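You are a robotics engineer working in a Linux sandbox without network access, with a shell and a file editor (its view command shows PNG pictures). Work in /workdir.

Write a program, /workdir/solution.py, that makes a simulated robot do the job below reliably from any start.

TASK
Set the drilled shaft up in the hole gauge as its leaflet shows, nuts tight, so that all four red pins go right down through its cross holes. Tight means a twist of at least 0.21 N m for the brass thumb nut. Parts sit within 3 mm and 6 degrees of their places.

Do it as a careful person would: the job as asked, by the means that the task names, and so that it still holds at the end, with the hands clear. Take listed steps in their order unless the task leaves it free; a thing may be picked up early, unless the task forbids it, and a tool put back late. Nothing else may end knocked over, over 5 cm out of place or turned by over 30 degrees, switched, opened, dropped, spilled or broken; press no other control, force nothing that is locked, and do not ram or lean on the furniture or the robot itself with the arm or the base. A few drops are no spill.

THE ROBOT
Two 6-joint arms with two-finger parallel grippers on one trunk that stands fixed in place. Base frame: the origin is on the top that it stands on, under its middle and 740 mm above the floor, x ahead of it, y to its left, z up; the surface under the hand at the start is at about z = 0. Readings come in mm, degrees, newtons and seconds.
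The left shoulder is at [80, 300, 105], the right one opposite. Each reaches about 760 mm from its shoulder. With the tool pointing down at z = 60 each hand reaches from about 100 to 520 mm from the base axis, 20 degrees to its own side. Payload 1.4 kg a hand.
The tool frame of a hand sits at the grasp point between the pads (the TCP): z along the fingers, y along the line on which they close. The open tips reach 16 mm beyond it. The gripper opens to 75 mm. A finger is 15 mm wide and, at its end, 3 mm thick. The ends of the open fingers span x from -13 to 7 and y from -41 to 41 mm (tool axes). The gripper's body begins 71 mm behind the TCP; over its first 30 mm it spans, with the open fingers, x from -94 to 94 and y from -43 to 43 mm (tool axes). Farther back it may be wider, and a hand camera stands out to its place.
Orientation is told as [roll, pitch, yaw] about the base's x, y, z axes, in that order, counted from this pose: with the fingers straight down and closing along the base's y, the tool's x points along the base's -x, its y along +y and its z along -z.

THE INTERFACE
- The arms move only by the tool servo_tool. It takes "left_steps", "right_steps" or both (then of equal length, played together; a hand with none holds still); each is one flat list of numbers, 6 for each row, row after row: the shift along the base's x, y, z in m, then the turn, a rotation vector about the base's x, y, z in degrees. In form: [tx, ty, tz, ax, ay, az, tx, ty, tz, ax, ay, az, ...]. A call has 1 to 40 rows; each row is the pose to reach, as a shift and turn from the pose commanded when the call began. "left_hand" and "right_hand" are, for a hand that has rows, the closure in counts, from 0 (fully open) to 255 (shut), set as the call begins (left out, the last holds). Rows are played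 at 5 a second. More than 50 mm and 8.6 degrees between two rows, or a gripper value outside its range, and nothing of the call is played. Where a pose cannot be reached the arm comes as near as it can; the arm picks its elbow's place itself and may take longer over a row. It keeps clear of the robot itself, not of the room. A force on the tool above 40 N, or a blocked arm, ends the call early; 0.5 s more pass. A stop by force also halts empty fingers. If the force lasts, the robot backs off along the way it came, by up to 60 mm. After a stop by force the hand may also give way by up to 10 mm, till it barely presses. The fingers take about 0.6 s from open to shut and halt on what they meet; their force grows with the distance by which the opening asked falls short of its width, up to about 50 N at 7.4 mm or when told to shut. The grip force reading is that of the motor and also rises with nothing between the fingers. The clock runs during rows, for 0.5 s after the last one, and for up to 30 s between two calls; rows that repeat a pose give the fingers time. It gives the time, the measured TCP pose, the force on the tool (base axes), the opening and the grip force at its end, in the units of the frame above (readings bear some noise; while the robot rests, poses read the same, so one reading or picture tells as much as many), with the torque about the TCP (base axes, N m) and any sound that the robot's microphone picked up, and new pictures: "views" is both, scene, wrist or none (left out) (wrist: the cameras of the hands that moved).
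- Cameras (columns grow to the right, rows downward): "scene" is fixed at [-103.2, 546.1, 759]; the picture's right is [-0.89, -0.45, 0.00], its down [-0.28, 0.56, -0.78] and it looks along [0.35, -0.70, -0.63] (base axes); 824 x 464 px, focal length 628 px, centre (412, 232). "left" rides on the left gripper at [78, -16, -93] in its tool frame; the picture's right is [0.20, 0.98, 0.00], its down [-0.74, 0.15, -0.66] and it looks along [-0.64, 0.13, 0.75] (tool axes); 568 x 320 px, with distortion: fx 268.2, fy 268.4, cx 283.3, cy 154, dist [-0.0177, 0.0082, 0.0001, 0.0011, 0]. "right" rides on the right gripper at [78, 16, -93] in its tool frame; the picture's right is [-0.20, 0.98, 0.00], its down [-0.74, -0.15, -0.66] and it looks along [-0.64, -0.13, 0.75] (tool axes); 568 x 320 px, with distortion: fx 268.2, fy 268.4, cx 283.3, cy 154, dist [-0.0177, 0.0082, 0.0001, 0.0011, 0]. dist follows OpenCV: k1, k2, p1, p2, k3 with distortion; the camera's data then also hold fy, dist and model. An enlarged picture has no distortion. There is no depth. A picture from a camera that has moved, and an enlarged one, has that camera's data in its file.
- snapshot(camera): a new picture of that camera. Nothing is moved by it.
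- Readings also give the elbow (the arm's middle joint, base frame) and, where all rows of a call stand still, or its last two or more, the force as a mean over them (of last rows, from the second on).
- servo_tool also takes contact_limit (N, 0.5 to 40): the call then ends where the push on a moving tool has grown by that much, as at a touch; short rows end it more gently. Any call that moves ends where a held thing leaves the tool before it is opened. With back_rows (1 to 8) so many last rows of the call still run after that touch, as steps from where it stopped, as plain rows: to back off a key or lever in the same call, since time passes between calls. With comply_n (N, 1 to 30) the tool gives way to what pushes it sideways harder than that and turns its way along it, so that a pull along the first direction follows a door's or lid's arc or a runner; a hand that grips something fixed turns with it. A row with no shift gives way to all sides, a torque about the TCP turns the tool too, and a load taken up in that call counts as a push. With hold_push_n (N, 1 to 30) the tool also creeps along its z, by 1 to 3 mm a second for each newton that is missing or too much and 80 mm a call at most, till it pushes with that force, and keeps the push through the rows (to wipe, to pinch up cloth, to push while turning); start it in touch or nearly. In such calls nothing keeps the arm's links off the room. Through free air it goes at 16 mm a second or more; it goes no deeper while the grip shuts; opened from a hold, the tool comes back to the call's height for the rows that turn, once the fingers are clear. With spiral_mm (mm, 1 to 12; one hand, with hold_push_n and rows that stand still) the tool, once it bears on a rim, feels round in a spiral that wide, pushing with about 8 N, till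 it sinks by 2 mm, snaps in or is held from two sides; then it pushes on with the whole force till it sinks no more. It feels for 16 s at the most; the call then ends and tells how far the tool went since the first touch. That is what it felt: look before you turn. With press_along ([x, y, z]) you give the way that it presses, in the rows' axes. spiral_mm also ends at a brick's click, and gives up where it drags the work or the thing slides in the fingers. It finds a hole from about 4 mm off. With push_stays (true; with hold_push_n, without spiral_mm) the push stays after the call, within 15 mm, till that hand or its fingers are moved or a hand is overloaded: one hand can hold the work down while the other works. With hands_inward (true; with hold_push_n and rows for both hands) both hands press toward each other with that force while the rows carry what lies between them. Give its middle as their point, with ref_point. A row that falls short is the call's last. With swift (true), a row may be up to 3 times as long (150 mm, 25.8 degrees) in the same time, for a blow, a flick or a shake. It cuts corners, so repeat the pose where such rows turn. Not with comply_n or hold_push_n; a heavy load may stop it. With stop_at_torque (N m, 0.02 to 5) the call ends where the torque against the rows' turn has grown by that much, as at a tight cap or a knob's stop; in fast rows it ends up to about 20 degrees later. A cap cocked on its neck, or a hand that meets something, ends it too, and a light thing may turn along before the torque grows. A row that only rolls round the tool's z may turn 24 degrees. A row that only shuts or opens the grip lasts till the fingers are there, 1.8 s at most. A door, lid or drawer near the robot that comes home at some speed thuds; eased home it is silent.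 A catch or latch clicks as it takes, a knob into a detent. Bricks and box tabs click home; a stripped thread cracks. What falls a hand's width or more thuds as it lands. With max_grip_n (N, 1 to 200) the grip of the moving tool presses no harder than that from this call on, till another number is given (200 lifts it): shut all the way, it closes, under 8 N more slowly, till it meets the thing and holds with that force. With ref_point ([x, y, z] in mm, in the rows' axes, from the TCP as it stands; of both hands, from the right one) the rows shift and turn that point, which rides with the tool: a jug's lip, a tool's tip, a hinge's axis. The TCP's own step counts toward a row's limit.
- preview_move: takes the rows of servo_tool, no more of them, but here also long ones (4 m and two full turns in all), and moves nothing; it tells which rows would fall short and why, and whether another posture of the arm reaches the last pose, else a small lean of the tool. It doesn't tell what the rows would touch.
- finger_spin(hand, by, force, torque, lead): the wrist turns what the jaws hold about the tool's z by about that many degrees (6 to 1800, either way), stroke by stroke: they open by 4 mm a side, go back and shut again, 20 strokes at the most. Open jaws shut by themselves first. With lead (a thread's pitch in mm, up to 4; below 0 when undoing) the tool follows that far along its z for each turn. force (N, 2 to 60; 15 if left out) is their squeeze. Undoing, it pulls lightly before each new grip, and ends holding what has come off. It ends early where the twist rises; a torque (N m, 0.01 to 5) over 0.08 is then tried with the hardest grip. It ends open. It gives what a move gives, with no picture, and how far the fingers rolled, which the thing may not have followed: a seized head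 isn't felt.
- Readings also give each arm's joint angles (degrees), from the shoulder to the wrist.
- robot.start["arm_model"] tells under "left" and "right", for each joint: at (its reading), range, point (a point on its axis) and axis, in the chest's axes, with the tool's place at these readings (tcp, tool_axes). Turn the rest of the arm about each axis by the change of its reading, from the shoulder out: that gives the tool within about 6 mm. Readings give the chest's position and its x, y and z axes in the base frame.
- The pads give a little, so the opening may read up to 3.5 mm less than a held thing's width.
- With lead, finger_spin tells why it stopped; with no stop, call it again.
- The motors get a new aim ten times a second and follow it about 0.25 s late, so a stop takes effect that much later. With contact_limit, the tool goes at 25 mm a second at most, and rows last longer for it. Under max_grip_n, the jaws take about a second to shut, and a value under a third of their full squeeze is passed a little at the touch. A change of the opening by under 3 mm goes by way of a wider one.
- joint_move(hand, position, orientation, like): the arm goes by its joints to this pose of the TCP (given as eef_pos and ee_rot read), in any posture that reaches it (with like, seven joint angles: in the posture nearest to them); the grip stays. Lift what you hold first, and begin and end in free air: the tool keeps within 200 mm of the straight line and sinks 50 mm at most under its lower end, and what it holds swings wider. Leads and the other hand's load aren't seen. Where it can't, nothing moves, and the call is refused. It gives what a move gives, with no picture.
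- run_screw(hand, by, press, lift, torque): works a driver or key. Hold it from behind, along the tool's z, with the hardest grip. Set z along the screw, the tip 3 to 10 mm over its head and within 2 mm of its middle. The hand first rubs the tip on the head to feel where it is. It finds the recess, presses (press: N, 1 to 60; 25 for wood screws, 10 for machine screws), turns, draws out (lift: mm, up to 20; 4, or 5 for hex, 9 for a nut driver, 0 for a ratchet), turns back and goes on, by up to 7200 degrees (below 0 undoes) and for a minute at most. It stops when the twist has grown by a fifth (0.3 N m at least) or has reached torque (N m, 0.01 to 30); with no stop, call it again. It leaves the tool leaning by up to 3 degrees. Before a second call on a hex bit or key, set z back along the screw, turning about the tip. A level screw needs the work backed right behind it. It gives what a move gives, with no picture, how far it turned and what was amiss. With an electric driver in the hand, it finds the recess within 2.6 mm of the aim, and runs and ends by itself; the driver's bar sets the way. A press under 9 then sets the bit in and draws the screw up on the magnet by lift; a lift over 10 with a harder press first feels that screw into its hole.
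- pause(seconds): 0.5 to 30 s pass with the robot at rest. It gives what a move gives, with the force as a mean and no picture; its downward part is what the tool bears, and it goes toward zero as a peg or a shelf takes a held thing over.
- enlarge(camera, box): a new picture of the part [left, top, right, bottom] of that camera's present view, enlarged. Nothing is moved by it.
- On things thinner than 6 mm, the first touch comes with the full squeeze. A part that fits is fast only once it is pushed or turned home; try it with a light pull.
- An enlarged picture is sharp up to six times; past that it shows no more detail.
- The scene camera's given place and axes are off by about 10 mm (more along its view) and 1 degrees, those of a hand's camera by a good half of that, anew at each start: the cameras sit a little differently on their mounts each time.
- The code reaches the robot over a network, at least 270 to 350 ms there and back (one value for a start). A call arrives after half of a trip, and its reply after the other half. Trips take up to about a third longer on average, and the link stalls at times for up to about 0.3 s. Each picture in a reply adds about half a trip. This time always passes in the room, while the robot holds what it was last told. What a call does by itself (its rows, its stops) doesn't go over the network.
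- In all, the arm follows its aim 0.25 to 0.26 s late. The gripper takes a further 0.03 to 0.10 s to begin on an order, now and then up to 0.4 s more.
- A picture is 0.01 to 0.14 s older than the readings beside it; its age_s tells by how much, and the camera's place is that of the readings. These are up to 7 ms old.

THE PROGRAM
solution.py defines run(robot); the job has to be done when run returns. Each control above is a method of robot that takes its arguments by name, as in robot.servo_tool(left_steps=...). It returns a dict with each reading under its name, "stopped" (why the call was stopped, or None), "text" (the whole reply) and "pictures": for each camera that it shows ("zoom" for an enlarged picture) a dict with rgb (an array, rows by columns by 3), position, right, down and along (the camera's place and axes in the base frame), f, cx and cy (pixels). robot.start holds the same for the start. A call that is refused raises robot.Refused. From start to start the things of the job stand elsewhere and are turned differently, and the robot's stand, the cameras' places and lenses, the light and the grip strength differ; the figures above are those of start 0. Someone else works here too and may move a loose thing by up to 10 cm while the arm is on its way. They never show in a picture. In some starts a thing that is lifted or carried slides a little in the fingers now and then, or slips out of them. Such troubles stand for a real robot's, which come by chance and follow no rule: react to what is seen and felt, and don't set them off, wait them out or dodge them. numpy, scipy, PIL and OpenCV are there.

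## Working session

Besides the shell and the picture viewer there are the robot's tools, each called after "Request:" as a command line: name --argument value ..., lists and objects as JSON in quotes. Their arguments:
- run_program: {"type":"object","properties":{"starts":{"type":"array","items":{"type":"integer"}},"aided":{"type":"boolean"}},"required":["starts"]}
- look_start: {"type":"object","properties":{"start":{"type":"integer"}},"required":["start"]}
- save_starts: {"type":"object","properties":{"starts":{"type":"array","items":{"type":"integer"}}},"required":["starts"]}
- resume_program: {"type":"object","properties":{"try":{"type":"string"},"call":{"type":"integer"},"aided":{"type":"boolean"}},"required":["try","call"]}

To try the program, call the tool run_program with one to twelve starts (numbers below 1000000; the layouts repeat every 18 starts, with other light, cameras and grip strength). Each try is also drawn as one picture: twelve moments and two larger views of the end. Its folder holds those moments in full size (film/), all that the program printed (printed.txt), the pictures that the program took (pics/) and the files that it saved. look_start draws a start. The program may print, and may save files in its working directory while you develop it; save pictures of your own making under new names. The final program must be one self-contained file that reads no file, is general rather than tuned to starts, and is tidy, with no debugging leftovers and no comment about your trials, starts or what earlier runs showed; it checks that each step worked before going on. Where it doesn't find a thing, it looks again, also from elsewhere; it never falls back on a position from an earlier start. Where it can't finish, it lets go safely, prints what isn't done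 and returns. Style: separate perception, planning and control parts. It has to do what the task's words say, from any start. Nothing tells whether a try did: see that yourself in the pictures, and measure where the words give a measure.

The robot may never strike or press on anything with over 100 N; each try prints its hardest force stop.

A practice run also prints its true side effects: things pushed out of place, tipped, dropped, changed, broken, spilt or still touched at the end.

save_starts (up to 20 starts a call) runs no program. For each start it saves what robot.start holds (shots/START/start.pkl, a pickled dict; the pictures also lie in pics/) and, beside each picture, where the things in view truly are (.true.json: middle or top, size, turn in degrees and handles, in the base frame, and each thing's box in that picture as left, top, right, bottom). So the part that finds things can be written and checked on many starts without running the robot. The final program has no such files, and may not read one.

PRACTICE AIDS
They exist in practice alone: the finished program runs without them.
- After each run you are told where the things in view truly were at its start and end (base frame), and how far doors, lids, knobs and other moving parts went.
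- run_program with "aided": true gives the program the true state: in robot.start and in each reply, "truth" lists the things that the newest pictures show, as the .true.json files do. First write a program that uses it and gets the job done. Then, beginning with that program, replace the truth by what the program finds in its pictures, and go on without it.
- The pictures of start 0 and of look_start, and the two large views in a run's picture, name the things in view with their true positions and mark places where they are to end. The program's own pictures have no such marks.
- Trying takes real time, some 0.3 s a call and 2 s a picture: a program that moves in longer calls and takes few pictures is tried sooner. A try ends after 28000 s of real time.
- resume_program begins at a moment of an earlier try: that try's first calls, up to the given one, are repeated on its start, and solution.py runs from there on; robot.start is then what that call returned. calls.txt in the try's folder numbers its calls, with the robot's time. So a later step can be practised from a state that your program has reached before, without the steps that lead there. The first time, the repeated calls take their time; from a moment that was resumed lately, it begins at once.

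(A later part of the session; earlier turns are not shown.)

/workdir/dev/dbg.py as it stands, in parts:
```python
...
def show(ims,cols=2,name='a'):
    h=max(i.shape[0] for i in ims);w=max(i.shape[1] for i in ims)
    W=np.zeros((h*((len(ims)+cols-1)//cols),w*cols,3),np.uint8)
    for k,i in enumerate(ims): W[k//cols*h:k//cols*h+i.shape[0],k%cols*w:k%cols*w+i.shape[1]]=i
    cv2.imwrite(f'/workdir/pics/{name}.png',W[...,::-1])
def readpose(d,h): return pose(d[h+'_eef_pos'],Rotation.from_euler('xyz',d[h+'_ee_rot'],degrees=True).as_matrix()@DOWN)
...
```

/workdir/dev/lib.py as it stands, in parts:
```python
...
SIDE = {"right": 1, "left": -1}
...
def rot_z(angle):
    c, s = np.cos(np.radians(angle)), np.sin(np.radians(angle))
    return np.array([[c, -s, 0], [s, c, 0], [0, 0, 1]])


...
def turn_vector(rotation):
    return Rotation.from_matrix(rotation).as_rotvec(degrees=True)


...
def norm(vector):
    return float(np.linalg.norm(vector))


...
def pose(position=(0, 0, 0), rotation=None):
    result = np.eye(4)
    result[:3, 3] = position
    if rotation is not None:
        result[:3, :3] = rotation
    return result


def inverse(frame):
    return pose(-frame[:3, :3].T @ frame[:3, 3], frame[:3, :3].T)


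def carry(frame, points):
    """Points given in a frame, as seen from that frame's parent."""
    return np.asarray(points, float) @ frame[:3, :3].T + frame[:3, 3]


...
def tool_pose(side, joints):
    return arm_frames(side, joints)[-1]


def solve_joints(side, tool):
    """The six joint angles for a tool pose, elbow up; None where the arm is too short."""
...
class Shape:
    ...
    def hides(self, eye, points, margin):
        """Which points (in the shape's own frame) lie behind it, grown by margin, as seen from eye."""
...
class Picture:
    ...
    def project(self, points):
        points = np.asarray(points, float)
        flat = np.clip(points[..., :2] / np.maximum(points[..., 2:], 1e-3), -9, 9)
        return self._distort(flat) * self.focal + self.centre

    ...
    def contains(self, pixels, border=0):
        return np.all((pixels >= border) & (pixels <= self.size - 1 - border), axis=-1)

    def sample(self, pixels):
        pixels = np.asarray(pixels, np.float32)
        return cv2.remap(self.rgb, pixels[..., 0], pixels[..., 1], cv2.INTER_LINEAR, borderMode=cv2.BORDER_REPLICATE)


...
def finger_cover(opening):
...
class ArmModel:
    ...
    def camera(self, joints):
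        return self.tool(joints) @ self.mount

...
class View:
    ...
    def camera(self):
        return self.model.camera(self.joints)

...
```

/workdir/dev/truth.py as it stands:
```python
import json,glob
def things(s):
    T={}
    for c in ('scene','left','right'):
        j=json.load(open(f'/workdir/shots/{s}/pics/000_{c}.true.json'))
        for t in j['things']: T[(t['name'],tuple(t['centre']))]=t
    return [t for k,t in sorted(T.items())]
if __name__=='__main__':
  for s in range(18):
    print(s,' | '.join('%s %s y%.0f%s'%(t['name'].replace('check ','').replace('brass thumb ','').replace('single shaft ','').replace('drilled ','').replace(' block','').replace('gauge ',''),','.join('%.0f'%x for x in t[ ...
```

View /workdir/pics/a.png

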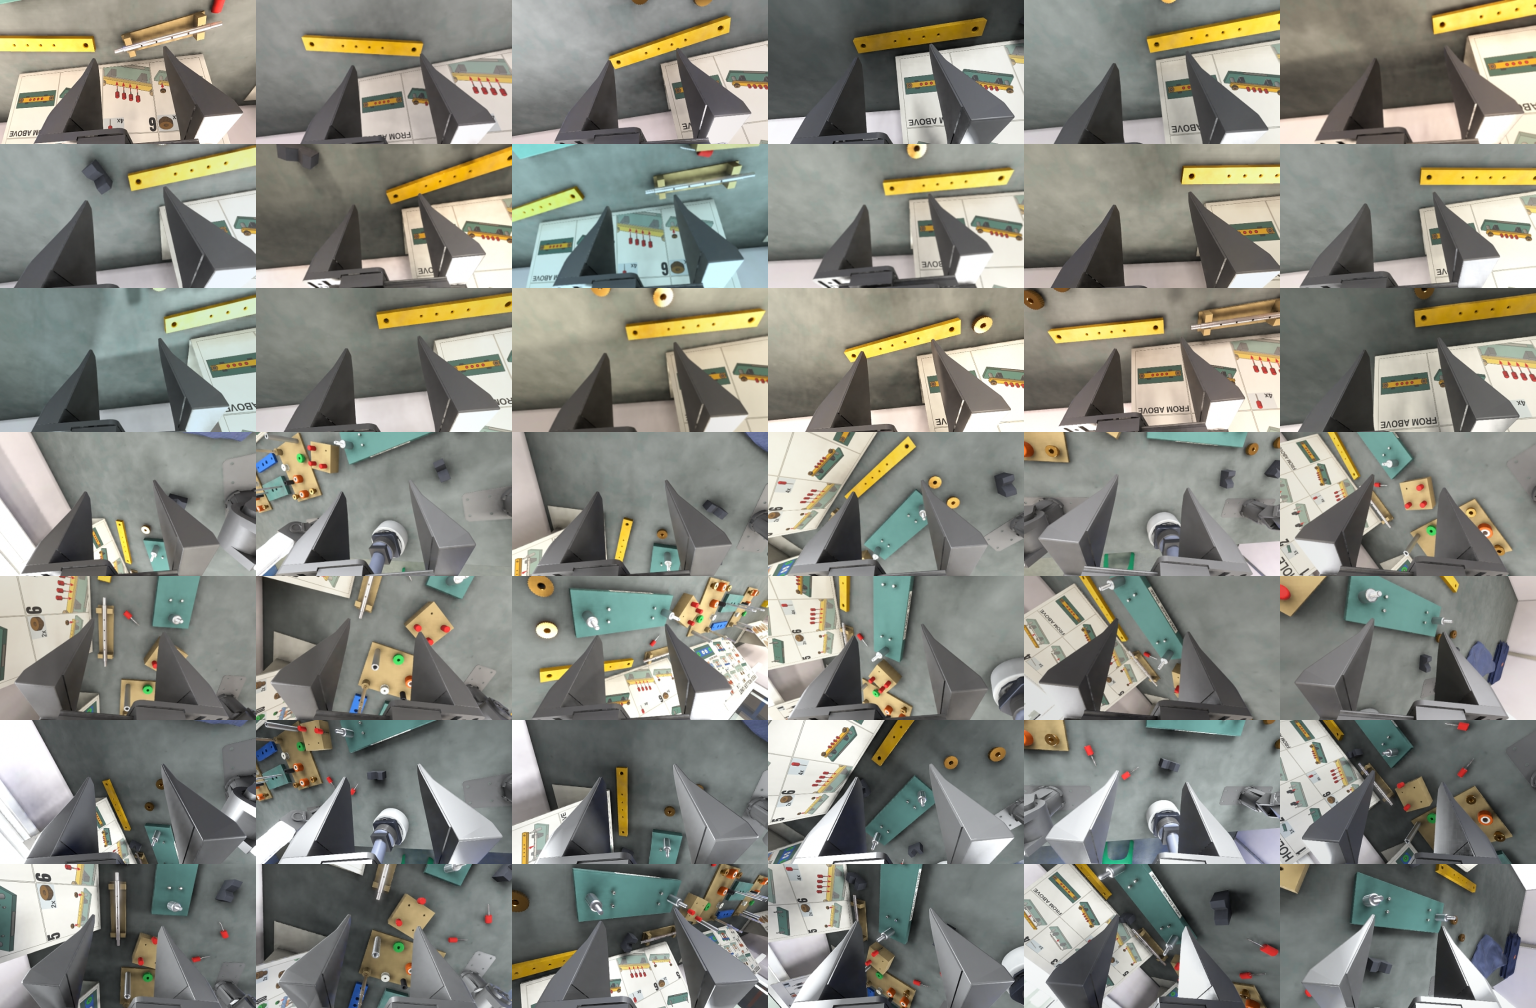

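Request:
run_program --starts '[8,12,5,7,17,14]'

```text
start 8: the program ran to its end; ended at 59 s after 18 calls; force stops 0; side effects: none; picture: runs/009_start8/film.png
truly, at the start (base frame, mm): vee block middle [70.0, -491.0, 15.0], turned -106.0 degrees; vee block middle [192.0, -320.0, 15.0], turned 53.0 degrees; drilled shaft middle [431.0, -205.0, 21.0], turned -91.0 degrees; gauge bar middle [428.0, -544.0, 6.0], turned -83.0 degrees; check pin middle [136.0, -129.0, 7.0], turned 179.0 degrees; check pin middle [363.0, -150.0, 30.0], turned 83.0 degrees; check pin middle [379.0, -205.0, 7.0], turned -21.0 degrees; brass thumb nut middle [357.0, -594.0, 8.0], turned 170.0 degrees; brass thumb nut middle [333.0, -655.0, 8.0], turned -130.0 degrees; roller shaft middle [382.0, 352.0, 75.0], turned 90.0 degrees; toothed pulley middle [322.0, 352.0, 15.0], turned 90.0 degrees; top plate middle [382.0, 210.0, 5.0], turned -90.0 degrees; single shaft rest middle [431.0, -205.0, 12.0], turned -90.0 degrees; hole gauge base middle [287.0, -360.0, 39.0], turned -90.0 degrees; short sleeve middle [262.0, 352.0, 23.0], turned 90.0 degrees; pin holder middle [338.0, -169.0, 18.0], turned -97.0 degrees
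truly, at the end (base frame, mm): vee block middle [70.0, -491.0, 15.0], turned -106.0 degrees; vee block middle [192.0, -320.0, 15.0], turned 53.0 degrees; drilled shaft middle [431.0, -205.0, 21.0], turned -91.0 degrees; gauge bar middle [428.0, -544.0, 6.0], turned -83.0 degrees; check pin middle [363.0, -150.0, 30.0], turned 83.0 degrees; brass thumb nut middle [357.0, -594.0, 8.0], turned 170.0 degrees; brass thumb nut middle [333.0, -655.0, 8.0], turned -130.0 degrees; roller shaft middle [382.0, 352.0, 75.0], turned 90.0 degrees; feed roller middle [262.0, 408.0, 19.0], turned 90.0 degrees; long pillar middle [382.0, 464.0, 52.0], turned 90.0 degrees; feed roller middle [202.0, 408.0, 19.0], turned 90.0 degrees; bronze bush middle [202.0, 464.0, 17.0], turned 90.0 degrees; short sleeve middle [262.0, 352.0, 23.0], turned 90.0 degrees; thumb nut middle [322.0, 464.0, 16.0], turned 90.0 degrees; bronze bush middle [202.0, 352.0, 17.0], turned 90.0 degrees; kitting board middle [292.0, 408.0, 17.0], turned -90.0 degrees
right mount 0.88467174287913 [-0.25 -1.04 -7.1  -0.02 -0.32 -0.27] 8 0.5858465849249733 [ 0.14  0.25 -0.5  -1.1   1.81  0.67] [ 0.09  0.17 -0.    0.19] [-1.29  3.89 -3.53  0.26 -1.19  0.04]

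start 12: the program ran to its end; ended at 132 s after 34 calls; force stops 0; side effects: none; picture: runs/009_start12/film.png
truly, at the start (base frame, mm): vee block middle [189.0, -52.0, 15.0], turned -35.0 degrees; vee block middle [181.0, -184.0, 15.0], turned -9.0 degrees; drilled shaft middle [427.0, 120.0, 21.0], turned -91.0 degrees; gauge bar middle [421.0, -112.0, 6.0], turned -88.0 degrees; check pin middle [161.0, 227.0, 7.0], turned -25.0 degrees; check pin middle [352.0, 238.0, 30.0], turned 90.0 degrees; check pin middle [307.0, 194.0, 30.0], turned 90.0 degrees; check pin middle [359.0, 156.0, 7.0], turned -87.0 degrees; brass thumb nut middle [350.0, -234.0, 8.0], turned 46.0 degrees; brass thumb nut middle [335.0, -170.0, 8.0], turned -95.0 degrees; long pillar middle [382.0, 306.0, 52.0], turned 90.0 degrees; thumb nut middle [322.0, 306.0, 16.0], turned 90.0 degrees; roller shaft middle [382.0, 418.0, 75.0], turned 90.0 degrees; pin holder middle [330.0, 216.0, 18.0], turned -90.0 degrees; kitting board middle [292.0, 362.0, 17.0], turned -90.0 degrees; toothed pulley middle [322.0, 418.0, 15.0], turned 90.0 degrees
truly, at the end (base frame, mm): vee block middle [189.0, -52.0, 15.0], turned -35.0 degrees; drilled shaft middle [427.0, 120.0, 21.0], turned -91.0 degrees; gauge bar middle [421.0, -112.0, 6.0], turned -88.0 degrees; check pin middle [161.0, 227.0, 7.0], turned -25.0 degrees; check pin middle [352.0, 238.0, 30.0], turned 90.0 degrees; check pin middle [307.0, 194.0, 30.0], turned 90.0 degrees; check pin middle [359.0, 156.0, 7.0], turned -87.0 degrees; brass thumb nut middle [335.0, -170.0, 8.0], turned -95.0 degrees; roller shaft middle [382.0, 418.0, 75.0], turned 90.0 degrees; short sleeve middle [262.0, 418.0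, 23.0], turned 90.0 degrees; bronze bush middle [202.0, 418.0, 17.0], turned 90.0 degrees; feed roller middle [262.0, 362.0, 19.0], turned 90.0 degrees; toothed pulley middle [322.0, 418.0, 15.0], turned 90.0 degrees; feed roller middle [202.0, 362.0, 19.0], turned 90.0 degrees; kitting board middle [292.0, 362.0, 17.0], turned -90.0 degrees; long pillar middle [382.0, 306.0, 52.0], turned 90.0 degrees
right mount 0.9236486375242686 [ 3.08 -1.22 -4.24 -0.32  0.14 -0.4 ] 9 0.7569881768530166 [-0.02 -0.51 -0.85  1.98  0.25  1.21] [0.05 0.23 0.15 0.2 ] [10.51 -1.3  -8.09 -0.42 -0.76 -0.  ]
left mount 0.9187494695541788 [ 1.91 -0.42 -0.08  0.15  0.23  0.63] 7 0.9079164337505201 [ 0.08 -0.77 -0.48  2.31 -0.57 -0.08] [0.05 0.23 0.01 0.37] [14.09  1.88 -6.18  0.58 -0.42 -0.02]

start 5: the program crashed; ended at 91 s after 24 calls; force stops 0; side effects: none; picture: runs/009_start5/film.png
truly, at the start (base frame, mm): vee block middle [150.0, -221.0, 15.0], turned -21.0 degrees; vee block middle [298.0, -381.0, 15.0], turned 49.0 degrees; drilled shaft middle [384.0, 157.0, 21.0], turned -102.0 degrees; gauge bar middle [401.0, -139.0, 6.0], turned -89.0 degrees; check pin middle [98.0, 176.0, 7.0], turned -25.0 degrees; check pin middle [316.0, 233.0, 7.0], turned 163.0 degrees; check pin middle [239.0, 168.0, 30.0], turned 90.0 degrees; check pin middle [300.0, 145.0, 7.0], turned -45.0 degrees; brass thumb nut middle [333.0, -119.0, 8.0], turned -18.0 degrees; brass thumb nut middle [294.0, -242.0, 8.0], turned -18.0 degrees; long pillar middle [332.0, 306.0, 52.0], turned 90.0 degrees; roller shaft middle [332.0, 418.0, 75.0], turned 90.0 degrees; thumb nut middle [272.0, 306.0, 16.0], turned 90.0 degrees; single shaft rest middle [384.0, 157.0, 12.0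], turned -102.0 degrees; pin holder middle [261.0, 190.0, 18.0], turned -90.0 degrees; kitting board middle [242.0, 362.0, 17.0], turned -90.0 degrees
truly, at the end (base frame, mm): vee block middle [150.0, -221.0, 15.0], turned -21.0 degrees; vee block middle [298.0, -381.0, 15.0], turned 49.0 degrees; drilled shaft middle [384.0, 157.0, 21.0], turned -102.0 degrees; gauge bar middle [401.0, -139.0, 6.0], turned -89.0 degrees; check pin middle [98.0, 176.0, 7.0], turned -25.0 degrees; check pin middle [316.0, 233.0, 7.0], turned 163.0 degrees; check pin middle [239.0, 168.0, 30.0], turned 90.0 degrees; check pin middle [300.0, 145.0, 7.0], turned -45.0 degrees; brass thumb nut middle [333.0, -119.0, 8.0], turned -18.0 degrees; brass thumb nut middle [294.0, -242.0, 8.0], turned -18.0 degrees; hole gauge base middle [236.0, -10.0, 39.0], turned -90.0 degrees; pin holder middle [261.0, 190.0, 18.0], turned -90.0 degrees; single shaft rest middle [384.0, 157.0, 12.0], turned -102.0 degrees; bronze bush middle [152.0, 306.0, 17.0], turned 90.0 degrees; navy work shirt middle [61.0, -636.0, 18.0]; thumb nut middle [272.0, 306.0, 16.0], turned 90.0 degrees
right mount 0.8561543023983216 [-1.57  3.56 -0.68  0.24 -0.29 -0.54] 5 0.7918409064389366 [ 0.18 -0.37 -1.01  0.16  0.22 -0.44] [0.05 0.24 0.15 0.21] [ 3.23  0.03 -5.09 -0.18 -0.4   0.05]
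Traceback (most recent call last):
  File "/workdir/dev/e2.py", line 26, in run
    go(a,q,unknown,look=True);V.append(View(a))
    ~~^^^^^^^^^^^^^^^^^^^^^^^
  File "/workdir/dev/e2.py", line 19, in go
    a.follow(route(a.model,a.aim,q,ob,hand),**k)
    ~~~~~~~~^^^^^^^^^^^^^^^^^^^^^^^^^^^^^^^^^^^^
  File "/workdir/dev/lib.py", line 778, in follow
    legs = [[self.aim] + list(legs[0])] + list(legs[1:])
                              ~~~~^^^
TypeError: 'NoneType' object is not subscriptable

start 7: the program crashed; ended at 102 s after 27 calls; force stops 0; side effects: none; picture: runs/009_start7/film.png
truly, at the start (base frame, mm): vee block middle [149.0, -5.0, 15.0], turned 3.0 degrees; vee block middle [342.0, -423.0, 15.0], turned -33.0 degrees; drilled shaft middle [439.0, 120.0, 21.0], turned -85.0 degrees; gauge bar middle [427.0, -182.0, 6.0], turned 102.0 degrees; check pin middle [183.0, 211.0, 30.0], turned 90.0 degrees; check pin middle [237.0, 181.0, 30.0], turned 82.0 degrees; check pin middle [178.0, 126.0, 30.0], turned 159.0 degrees; check pin middle [351.0, 143.0, 7.0], turned 31.0 degrees; brass thumb nut middle [300.0, -261.0, 8.0], turned 61.0 degrees; brass thumb nut middle [236.0, -337.0, 8.0], turned 77.0 degrees; long pillar middle [381.0, 256.0, 52.0], turned 90.0 degrees; roller shaft middle [382.0, 368.0, 75.0], turned 90.0 degrees; thumb nut middle [321.0, 256.0, 16.0], turned 90.0 degrees; toothed pulley middle [321.0, 368.0, 15.0], turned 90.0 degrees; kitting board middle [291.0, 312.0, 17.0], turned -90.0 degrees; feed roller middle [261.0, 312.0, 19.0], turned 90.0 degrees
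truly, at the end (base frame, mm): vee block middle [149.0, -5.0, 15.0], turned 3.0 degrees; vee block middle [342.0, -423.0, 15.0], turned -33.0 degrees; drilled shaft middle [439.0, 120.0, 21.0], turned -85.0 degrees; gauge bar middle [427.0, -182.0, 6.0], turned 102.0 degrees; check pin middle [183.0, 211.0, 30.0], turned 90.0 degrees; check pin middle [237.0, 181.0, 30.0], turned 82.0 degrees; check pin middle [178.0, 126.0, 30.0], turned 159.0 degrees; check pin middle [351.0, 143.0, 7.0], turned 31.0 degrees; brass thumb nut middle [300.0, -261.0, 8.0], turned 61.0 degrees; brass thumb nut middle [236.0, -337.0, 8.0], turned 77.0 degrees; hole gauge base middle [286.0, -60.0, 39.0], turned -90.0 degrees; pin holder middle [212.0, 163.0, 18.0], turned -98.0 degrees; single shaft rest middle [439.0, 120.0, 12.0], turned -85.0 degrees; hole gauge leaflet middle [585.0, -60.0, 133.0], turned -90.0 degrees; bronze bush middle [201.0, 256.0, 17.0], turned 90.0 degrees; long pillar middle [381.0, 256.0, 52.0], turned 90.0 degrees
right mount 0.7734620223122983 [ -1.61   0.32 -10.53  -0.56  -0.4   -0.26] 9 0.804355936642813 [ 0.1   0.44 -1.65 -0.22 -0.58 -2.48] [0.04 0.2  0.21 0.15] [ 0.31 -1.44 -9.3  -0.21 -1.15  0.02]
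left mount 0.8890516220475738 [-1.01 -5.14 11.9   0.28 -0.08  0.48] 8 1.2449095430018329 [ 0.25  0.14 -0.69 -2.26 -0.09 -2.94] [0.07 0.18 0.08 0.23] [-4.04 -0.11 -7.53  0.14 -1.75 -0.06]
Traceback (most recent call last):
  File "/workdir/dev/e2.py", line 37, in run
    if q is not None: go(a,q,unknown,look=True);log.append(pack(View(a),what='survey'))
                      ~~^^^^^^^^^^^^^^^^^^^^^^^
  File "/workdir/dev/e2.py", line 19, in go
    a.follow(route(a.model,a.aim,q,ob,hand),**k)
    ~~~~~~~~^^^^^^^^^^^^^^^^^^^^^^^^^^^^^^^^^^^^
  File "/workdir/dev/lib.py", line 778, in follow
    legs = [[self.aim] + list(legs[0])] + list(legs[1:])
                              ~~~~^^^
TypeError: 'NoneType' object is not subscriptable

start 17: the program crashed; ended at 101 s after 27 calls; force stops 0; side effects: none; picture: runs/009_start17/film.png
truly, at the start (base frame, mm): vee block middle [177.0, 35.0, 15.0], turned -80.0 degrees; vee block middle [212.0, -288.0, 15.0], turned 24.0 degrees; drilled shaft middle [410.0, 111.0, 21.0], turned -91.0 degrees; gauge bar middle [407.0, -158.0, 6.0], turned 87.0 degrees; check pin middle [178.0, 150.0, 7.0], turned -144.0 degrees; check pin middle [364.0, 208.0, 29.0], turned -156.0 degrees; check pin middle [174.0, 84.0, 7.0], turned 55.0 degrees; brass thumb nut middle [187.0, -204.0, 8.0], turned 44.0 degrees; brass thumb nut middle [356.0, -253.0, 8.0], turned 88.0 degrees; long pillar middle [381.0, 256.0, 52.0], turned 90.0 degrees; roller shaft middle [381.0, 368.0, 75.0], turned 90.0 degrees; thumb nut middle [321.0, 256.0, 16.0], turned 90.0 degrees; toothed pulley middle [321.0, 368.0, 15.0], turned 90.0 degrees; kitting board middle [291.0, 312.0, 17.0], turned -90.0 degrees; feed roller middle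 [261.0, 312.0, 19.0], turned 90.0 degrees; pin holder middle [326.0, 173.0, 18.0], turned -79.0 degrees
truly, at the end (base frame, mm): vee block middle [177.0, 35.0, 15.0], turned -80.0 degrees; vee block middle [212.0, -288.0, 15.0], turned 24.0 degrees; drilled shaft middle [410.0, 111.0, 21.0], turned -91.0 degrees; gauge bar middle [407.0, -158.0, 6.0], turned 87.0 degrees; check pin middle [178.0, 150.0, 7.0], turned -144.0 degrees; check pin middle [364.0, 208.0, 29.0], turned -156.0 degrees; check pin middle [174.0, 84.0, 7.0], turned 55.0 degrees; check pin middle [352.0, 156.0, 30.0], turned 101.0 degrees; brass thumb nut middle [187.0, -204.0, 8.0], turned 44.0 degrees; brass thumb nut middle [356.0, -253.0, 8.0], turned 88.0 degrees; hole gauge base middle [286.0, -60.0, 39.0], turned -90.0 degrees; single shaft rest middle [410.0, 111.0, 12.0], turned -91.0 degrees; pin holder middle [326.0, 173.0, 18.0], turned -79.0 degrees; hole gauge leaflet middle [570.0, -162.0, 133.0], turned -92.0 degrees; bronze bush middle [201.0, 256.0, 17.0], turned 90.0 degrees; thumb nut middle [321.0, 256.0, 16.0], turned 90.0 degrees
right mount 0.8539509746292779 [ 6.47 -1.97  5.78 -0.43  0.38 -0.53] 3 0.6747565672089356 [-0.96 -0.21  1.04  2.8  -1.94 -2.68] [0.08 0.26 0.08 0.21] [23.5   1.49 -4.47 -0.34 -1.27 -0.24]
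left mount 0.8536460495976285 [ 1.22 -3.41  8.88  0.38  0.36 -0.07] 6 1.120062281768613 [ 0.58 -0.22 -1.28 -2.69  2.15  2.44] [0.09 0.24 0.15 0.26] [-7.01 -1.36 -5.95 -0.03 -1.18 -0.14]
Traceback (most recent call last):
  File "/workdir/dev/e2.py", line 37, in run
    if q is not None: go(a,q,unknown,look=True);log.append(pack(View(a),what='survey'))
                      ~~^^^^^^^^^^^^^^^^^^^^^^^
  File "/workdir/dev/e2.py", line 19, in go
    a.follow(route(a.model,a.aim,q,ob,hand),**k)
    ~~~~~~~~^^^^^^^^^^^^^^^^^^^^^^^^^^^^^^^^^^^^
  File "/workdir/dev/lib.py", line 778, in follow
    legs = [[self.aim] + list(legs[0])] + list(legs[1:])
                              ~~~~^^^
TypeError: 'NoneType' object is not subscriptable

start 14: the program ran to its end; ended at 124 s after 33 calls; force stops 0; side effects: none; picture: runs/009_start14/film.png
truly, at the start (base frame, mm): vee block middle [223.0, -275.0, 15.0], turned -134.0 degrees; vee block middle [288.0, -250.0, 15.0], turned 134.0 degrees; drilled shaft middle [427.0, 65.0, 21.0], turned -90.0 degrees; gauge bar middle [426.0, -209.0, 6.0], turned -92.0 degrees; check pin middle [154.0, 176.0, 7.0], turned -142.0 degrees; check pin middle [356.0, 183.0, 30.0], turned 97.0 degrees; check pin middle [317.0, 134.0, 30.0], turned 97.0 degrees; check pin middle [360.0, 118.0, 30.0], turned -61.0 degrees; brass thumb nut middle [368.0, -256.0, 8.0], turned -61.0 degrees; brass thumb nut middle [337.0, -345.0, 8.0], turned 13.0 degrees; long pillar middle [382.0, 256.0, 52.0], turned 90.0 degrees; roller shaft middle [382.0, 368.0, 75.0], turned 90.0 degrees; thumb nut middle [322.0, 256.0, 16.0], turned 90.0 degrees; toothed pulley middle [322.0, 368.0, 15.0], turned 90.0 degrees; kitting board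 middle [292.0, 312.0, 17.0], turned -90.0 degrees; feed roller middle [262.0, 312.0, 19.0], turned 90.0 degrees
truly, at the end (base frame, mm): vee block middle [223.0, -275.0, 15.0], turned -134.0 degrees; vee block middle [288.0, -250.0, 15.0], turned 134.0 degrees; drilled shaft middle [427.0, 65.0, 21.0], turned -90.0 degrees; gauge bar middle [426.0, -209.0, 6.0], turned -92.0 degrees; check pin middle [154.0, 176.0, 7.0], turned -142.0 degrees; check pin middle [356.0, 183.0, 30.0], turned 97.0 degrees; check pin middle [317.0, 134.0, 30.0], turned 97.0 degrees; check pin middle [360.0, 118.0, 30.0], turned -61.0 degrees; brass thumb nut middle [368.0, -256.0, 8.0], turned -61.0 degrees; brass thumb nut middle [337.0, -345.0, 8.0], turned 13.0 degrees; roller shaft middle [382.0, 368.0, 75.0], turned 90.0 degrees; short sleeve middle [262.0, 368.0, 23.0], turned 90.0 degrees; bronze bush middle [202.0, 368.0, 17.0], turned 90.0 degrees; toothed pulley middle [322.0, 368.0, 15.0], turned 90.0 degrees; feed unit base middle [261.0, 510.0, 63.0], turned -90.0 degrees; feed roller middle [262.0, 312.0, 19.0], turned 90.0 degrees
right mount 0.8684143265078539 [-0.34 -4.69 -2.44  0.12  0.34 -0.78] 9 1.086915137894919 [ 0.47  1.05 -1.91 -1.94  1.17 -0.68] [0.03 0.25 0.13 0.21] [-7.3  -1.29 -4.3  -0.24 -1.28  0.12]
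left mount 0.9082865119706518 [ 3.66  0.63  1.51 -0.11 -0.5   0.04] 6 1.2683884175113935 [ 0.86  1.31 -0.07  1.41  0.79 -0.97] [0.07 0.22 0.13 0.1 ] [16.59  1.76  4.43 -0.46 -1.09 -0.21]
```

```bash
cd /workdir/dev; cat > t_col.py <<'E'
from dbg import *
import truth,collections
D=collections.defaultdict(list)
for f in sorted(glob.glob('../runs/00[89]_start*/log.pkl')):
    s=int(f.split('start')[1].split('/')[0]);log,models,G=pickle.load(open(f,'rb'));T=truth.things(s)
    for h in SIDE:
        L=[e for e in log if e['side']==h]
        if not L: continue
        W=[np.median((e['pics'][0].rgb.reshape(-1,3)+5.)/(e['pics'][0].rgb.reshape(-1,3)+5.).mean(1,keepdims=True),0) for e in L];w=np.median(W[:9],0);print(s,h,w,np.std(W[:9],0)*100)
        for e in L:
            p=e['pics'][0];p.rgb=p.rgb.astype(np.float32)/w.astype(np.float32);m=models[h];back=inverse(m.camera(e['joints']));F=finger_cover(75)
            def samp(name,P):
                P=carry(back,P);u=p.project(P);ok=p.contains(u,3)&~F.hides(m.mount[:3,3],carry(m.mount,P),4)&(P[:,2]>50)&(np.linalg.norm(P,axis=1)<450)
                if ok.all(): D[name].append(np.median(p.sample(u[None])[0],0))
            samp('base',carry(G,[(0,0,16),(20,20,16),(-20,-20,16)]))
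            for t in T:
                Fr=pose(t['centre'],rot_z(t['yaw']));n=t['name']
                P={'vee block':[(0,-12,10),(0,12,10),(0,0,4)],'gauge bar':[(60,0,6),(-60,0,6),(0,0,6)],'brass thumb nut':[(8,0,8),(-8,0,8),(0,8,8),(0,-8,8)],'pin holder':[(0,0,17)],'drilled shaft':[(0,0,2),(25,0,2),(-25,0,2)],'check pin':[(0,0,22)] if t['tilt']<45 else None}.get(n)
                if P and not(s==11 and t['centre'][0]==310): samp(n,carry(Fr,P))
                if n=='vee block': samp('table',carry(Fr,[(35,0,-15),(-35,0,-15),(0,45,-15),(0,-45,-15)]))
im=np.zeros((700,1400,3),np.uint8)
for n,c in D.items():
    c=np.array(c);S=c.sum(1)+30;r,g,b=c.T
    print('%-16s %3d'%(n,len(c)),*[' %s %s'%(k,np.percentile(v,(1,10,50,90,99)).round(d)) for k,v,d in(('rg',100*(r-g)/S,0),('gb',100*(g-b)/S,0),('v',c.mean(1),0))])
    for x,y,col,v in zip((r-g)/S,(g-b)/S,c,c.mean(1)):
        cv2.circle(im,(int(250+x*800),int(500-y*1300)),3,np.clip(col*1.2,0,255).tolist(),-1);cv2.circle(im,(int(800+v*2.2),int(500-y*1300)),3,np.clip(col*1.2,0,255).tolist(),-1)
show([im],1)
E
python3 t_col.py
```

```text
11 right [0.99 1.02 0.99] [0.3  0.11 0.11]
11 left [1.   1.02 0.98] [0.3  0.17 0.16]
3 right [0.97 1.02 1.01] [0.36 0.34 0.09]
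3 left [0.97 1.02 1.01] [0.19 0.37 0.14]
12 right [0.93 1.04 1.03] [0.21 0.14 0.09]
12 left [1.03 1.03 0.94] [0.32 0.1  0.12]
14 right [1.05 1.03 0.92] [0.09 0.25 0.09]
14 left [1.06 1.03 0.91] [0.13 0.17 0.08]
8 right [0.88 1.06 1.06] [0.27 0.2  0.21]
base             101  rg [-11. -10. -10.  -9.  -9.]  gb [0. 0. 1. 1. 1.]  v [100. 112. 160. 196. 208.]
brass thumb nut   80  rg [-0.  1. 11. 13. 14.]  gb [-3. -1. 14. 16. 17.]  v [ 55.  72. 126. 232. 255.]
check pin        129  rg [12. 18. 41. 49. 50.]  gb [-2. -1.  1.  1.  1.]  v [ 86. 103. 131. 170. 187.]
drilled shaft     50  rg [0. 1. 2. 3. 4.]  gb [-3. -2. -0.  0.  2.]  v [103. 114. 187. 227. 243.]
vee block         97  rg [-0. -0.  0.  0.  1.]  gb [-4. -4. -3. -3. -2.]  v [ 40.  55.  86. 125. 146.]
table             57  rg [-1. -1. -0. -0.  0.]  gb [-1. -0.  0.  0.  0.]  v [ 48.  54. 126. 164. 180.]
gauge bar         18  rg [ 0.  0.  2. 13. 14.]  gb [ 6.  7. 14. 29. 29.]  v [101. 105. 190. 230. 233.]
pin holder        23  rg [ 0.  2.  6.  6. 31.]  gb [3. 6. 9. 9. 9.]  v [113. 122. 139. 222. 234.]
```

View /workdir/pics/a.png

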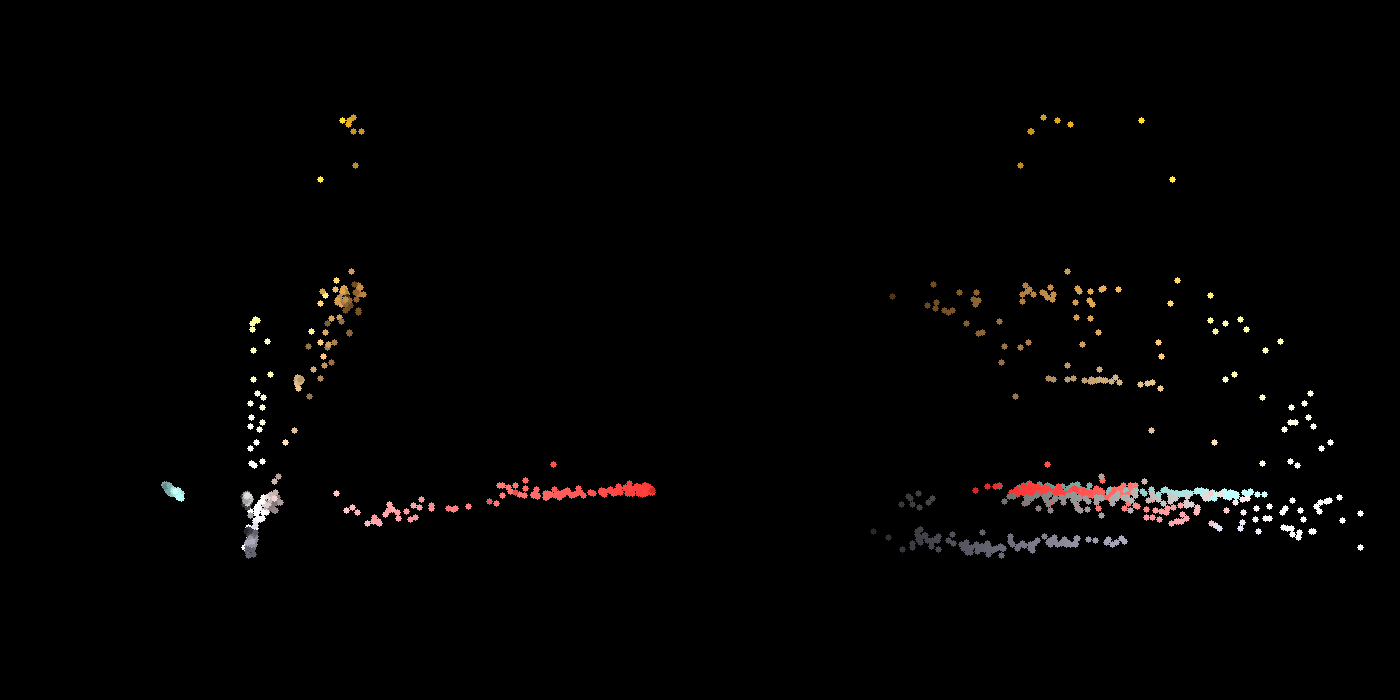

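```bash
cd /workdir/dev; python3 - <<'E'
from dbg import *
for s in (4,11,0):
    log=pickle.load(open(f'/workdir/runs/005_start{s}/log.pkl','rb'));A=[];B=[]
    for e in log:
        if 'kw' not in e or e['h']!='right': continue
        h=e['h'];d=e['d'];T=readpose(d,h);q=solve_joints(h,T);qc=solve_joints(h,pose(e['cp'],e['cR']))
        J=np.array([np.r_[(tool_pose(h,q+1e-3*v)[:3,3]-T[:3,3])/1000,np.radians(turn_vector(tool_pose(h,q+1e-3*v)[:3,:3]@T[:3,:3].T))]/np.radians(1e-3) for v in np.eye(6)])
        A.append(np.radians(qc-q));B.append(J@np.r_[d[h+'_ft_force'],d[h+'_moment']])
    A=np.array(A);B=np.array(B)
    print(s,[ (round(np.polyfit(A[:,j],B[:,j],1)[0],1),round(np.corrcoef(A[:,j],B[:,j])[0,1],2)) for j in range(6)],B.std(0),np.degrees(A.std(0)))
E
grep -v "^zoom" ../runs/003_start11/printed.txt | cut -c1-200 | sed -n 40,56p
```

```text
4 [(np.float64(-32.7), np.float64(-0.68)), (np.float64(23.4), np.float64(0.67)), (np.float64(-59.5), np.float64(-0.89)), (np.float64(36.0), np.float64(0.76)), (np.float64(5.9), np.float64(0.44)), (np.float64(-5.1), np.float64(-0.5))] [0.25 0.26 0.71 0.42 0.11 0.07] [0.3  0.43 0.61 0.5  0.46 0.41]
11 [(np.float64(-32.0), np.float64(-0.56)), (np.float64(23.4), np.float64(0.8)), (np.float64(-69.9), np.float64(-0.89)), (np.float64(57.8), np.float64(0.69)), (np.float64(1.4), np.float64(0.13)), (np.float64(-5.3), np.float64(-0.54))] [0.23 0.24 0.75 0.47 0.1  0.08] [0.23 0.47 0.55 0.32 0.53 0.46]
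0 [(np.float64(-3.6), np.float64(-0.14)), (np.float64(7.2), np.float64(0.19)), (np.float64(-33.5), np.float64(-0.54)), (np.float64(2.1), np.float64(0.05)), (np.float64(1.8), np.float64(0.14)), (np.float64(-3.2), np.float64(-0.45))] [0.18 0.21 0.58 0.32 0.11 0.06] [0.4  0.31 0.54 0.48 0.48 0.46]
right joints allow a turn about the tool's z of: [90.0, -150.0]
chest position: [-0.1, 0.2, 105.0]
chest axes: [[1.0, 0.0, 0.0], [0.0, 1.0, 0.0], [0.0, 0.0, 1.0]]
t5.9(0.5s) cmd [300. -60. 130.] err [-2.7 -1.5  0.1] [0.08 0.35 0.25] q [45.  10.3 91.4 64.8 95.9 24.1] F [-1.5, -2.3, -1.6] w 75.2 None
t7.5(0.6s) cmd [301. -60. 130.] err [-3.5 -1.5  0.1] [0.08 0.35 0.25] q [45.  10.3 91.4 64.8 95.9 24.1] F [-1.7, -2.0, -0.7] w 75.2 None
t8.6(0.3s) cmd [302. -60. 130.] err [-3.7 -1.6  0. ] [0.08 0.35 0.15] q [44.9 10.4 91.2 64.8 95.9 24.1] F [-2.7, -2.1, -1.4] w 75.2 None
t9.6(0.3s) cmd [303. -60. 130.] err [-3.8 -1.  -0.2] [0.08 0.35 0.15] q [44.8 10.7 91.  64.9 95.9 24.1] F [-2.8, -3.7, -2.1] w 75.2 None
t10.8(0.7s) cmd [304. -60. 130.] err [-3.7 -0.7  0. ] [0.2  0.29 0.08] q [44.7 10.8 90.8 64.9 95.9 24.1] F [-2.3, -2.4, -1.8] w 75.2 None
t11.8(0.4s) cmd [305. -60. 130.] err [-3.6 -0.5  0.1] [ 0.11  0.25 -0.05] q [44.6 11.  90.6 64.9 95.9 24. ] F [-1.8, -2.4, -1.3] w 75.2 None
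t12.9(0.5s) cmd [306. -60. 130.] err [-3.7 -0.5 -0.2] [ 0.11  0.25 -0.05] q [44.6 11.1 90.4 64.9 95.9 23.9] F [-2.6, -2.2, -2.2] w 75.2 None
t14.0(0.4s) cmd [305. -60. 130.] err [-2.8 -0.4 -0.1] [ 0.11  0.25 -0.05] q [44.6 11.1 90.4 64.9 95.9 23.9] F [-2.2, -1.4, -1.2] w 75.2 None
t15.0(0.4s) cmd [304. -60. 130.] err [-2.  -0.2  0. ] [0.11 0.25 0.05] q [44.6 11.1 90.4 64.9 95.9 23.9] F [-1.2, -0.7, -0.5] w 75.2 None
t16.1(0.7s) cmd [303. -60. 130.] err [-1.4  0.2  0.1] [0.15 0.16 0.05] q [44.7 11.1 90.4 64.9 95.9 23.9] F [0.2, -0.5, -0.4] w 75.2 None
t17.1(0.5s) cmd [302. -60. 130.] err [-0.9  0.7  0.2] [0.15 0.16 0.15] q [44.8 11.1 90.4 64.8 95.9 24. ] F [0.5, 0.9, -0.3] w 75.2 None
t18.2(0.5s) cmd [301. -60. 130.] err [0.1 0.6 0.1] [0.15 0.16 0.15] q [44.8 11.1 90.4 64.8 95.9 23.9] F [1.2, 1.3, 0.9] w 75.2 None
t19.3(0.5s) cmd [300. -60. 130.] err [0.9 0.7 0.2] [0.15 0.16 0.25] q [44.9 11.  90.5 64.8 95.9 24. ] F [2.3, 0.9, 1.1] w 75.2 None
t20.4(0.5s) cmd [299. -60. 130.] err [1.7 0.8 0.2] [0.15 0.16 0.25] q [44.9 11.  90.5 64.8 95.9 24. ] F [1.7, 0.6, 0.8] w 75.2 None
```

```bash
cd /workdir; ls; ls dev dev/src; wc -l dev/src/*.py; cat dev/build.py
```

```text
dev
pics
runs
shots
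solution.py
start0
dev:
__pycache__
baseobs.pkl
build.py
dbg.py
e1.py
e2.py
exp.py
finger.pkl
finger2.pkl
kin.py
kin0.py
lib.py
mont.py
src
t_arm.py
t_arm2.py
t_base.py
t_col.py
t_finger.py
t_finger0.py
t_finger2.py
t_parts.py
truth.py

dev/src:
00_head.py
10_geometry.py
20_shape.py
25_hand.py
50_routes.py
60_control.py
   14 dev/src/00_head.py
  152 dev/src/10_geometry.py
  265 dev/src/20_shape.py
  129 dev/src/25_hand.py
  135 dev/src/50_routes.py
  100 dev/src/60_control.py
  795 total
import glob,sys
src=''.join(open(f).read() for f in sorted(glob.glob('/workdir/dev/src/*.py'))).rstrip()+'\n'
open('/workdir/dev/lib.py','w').write(src)
```

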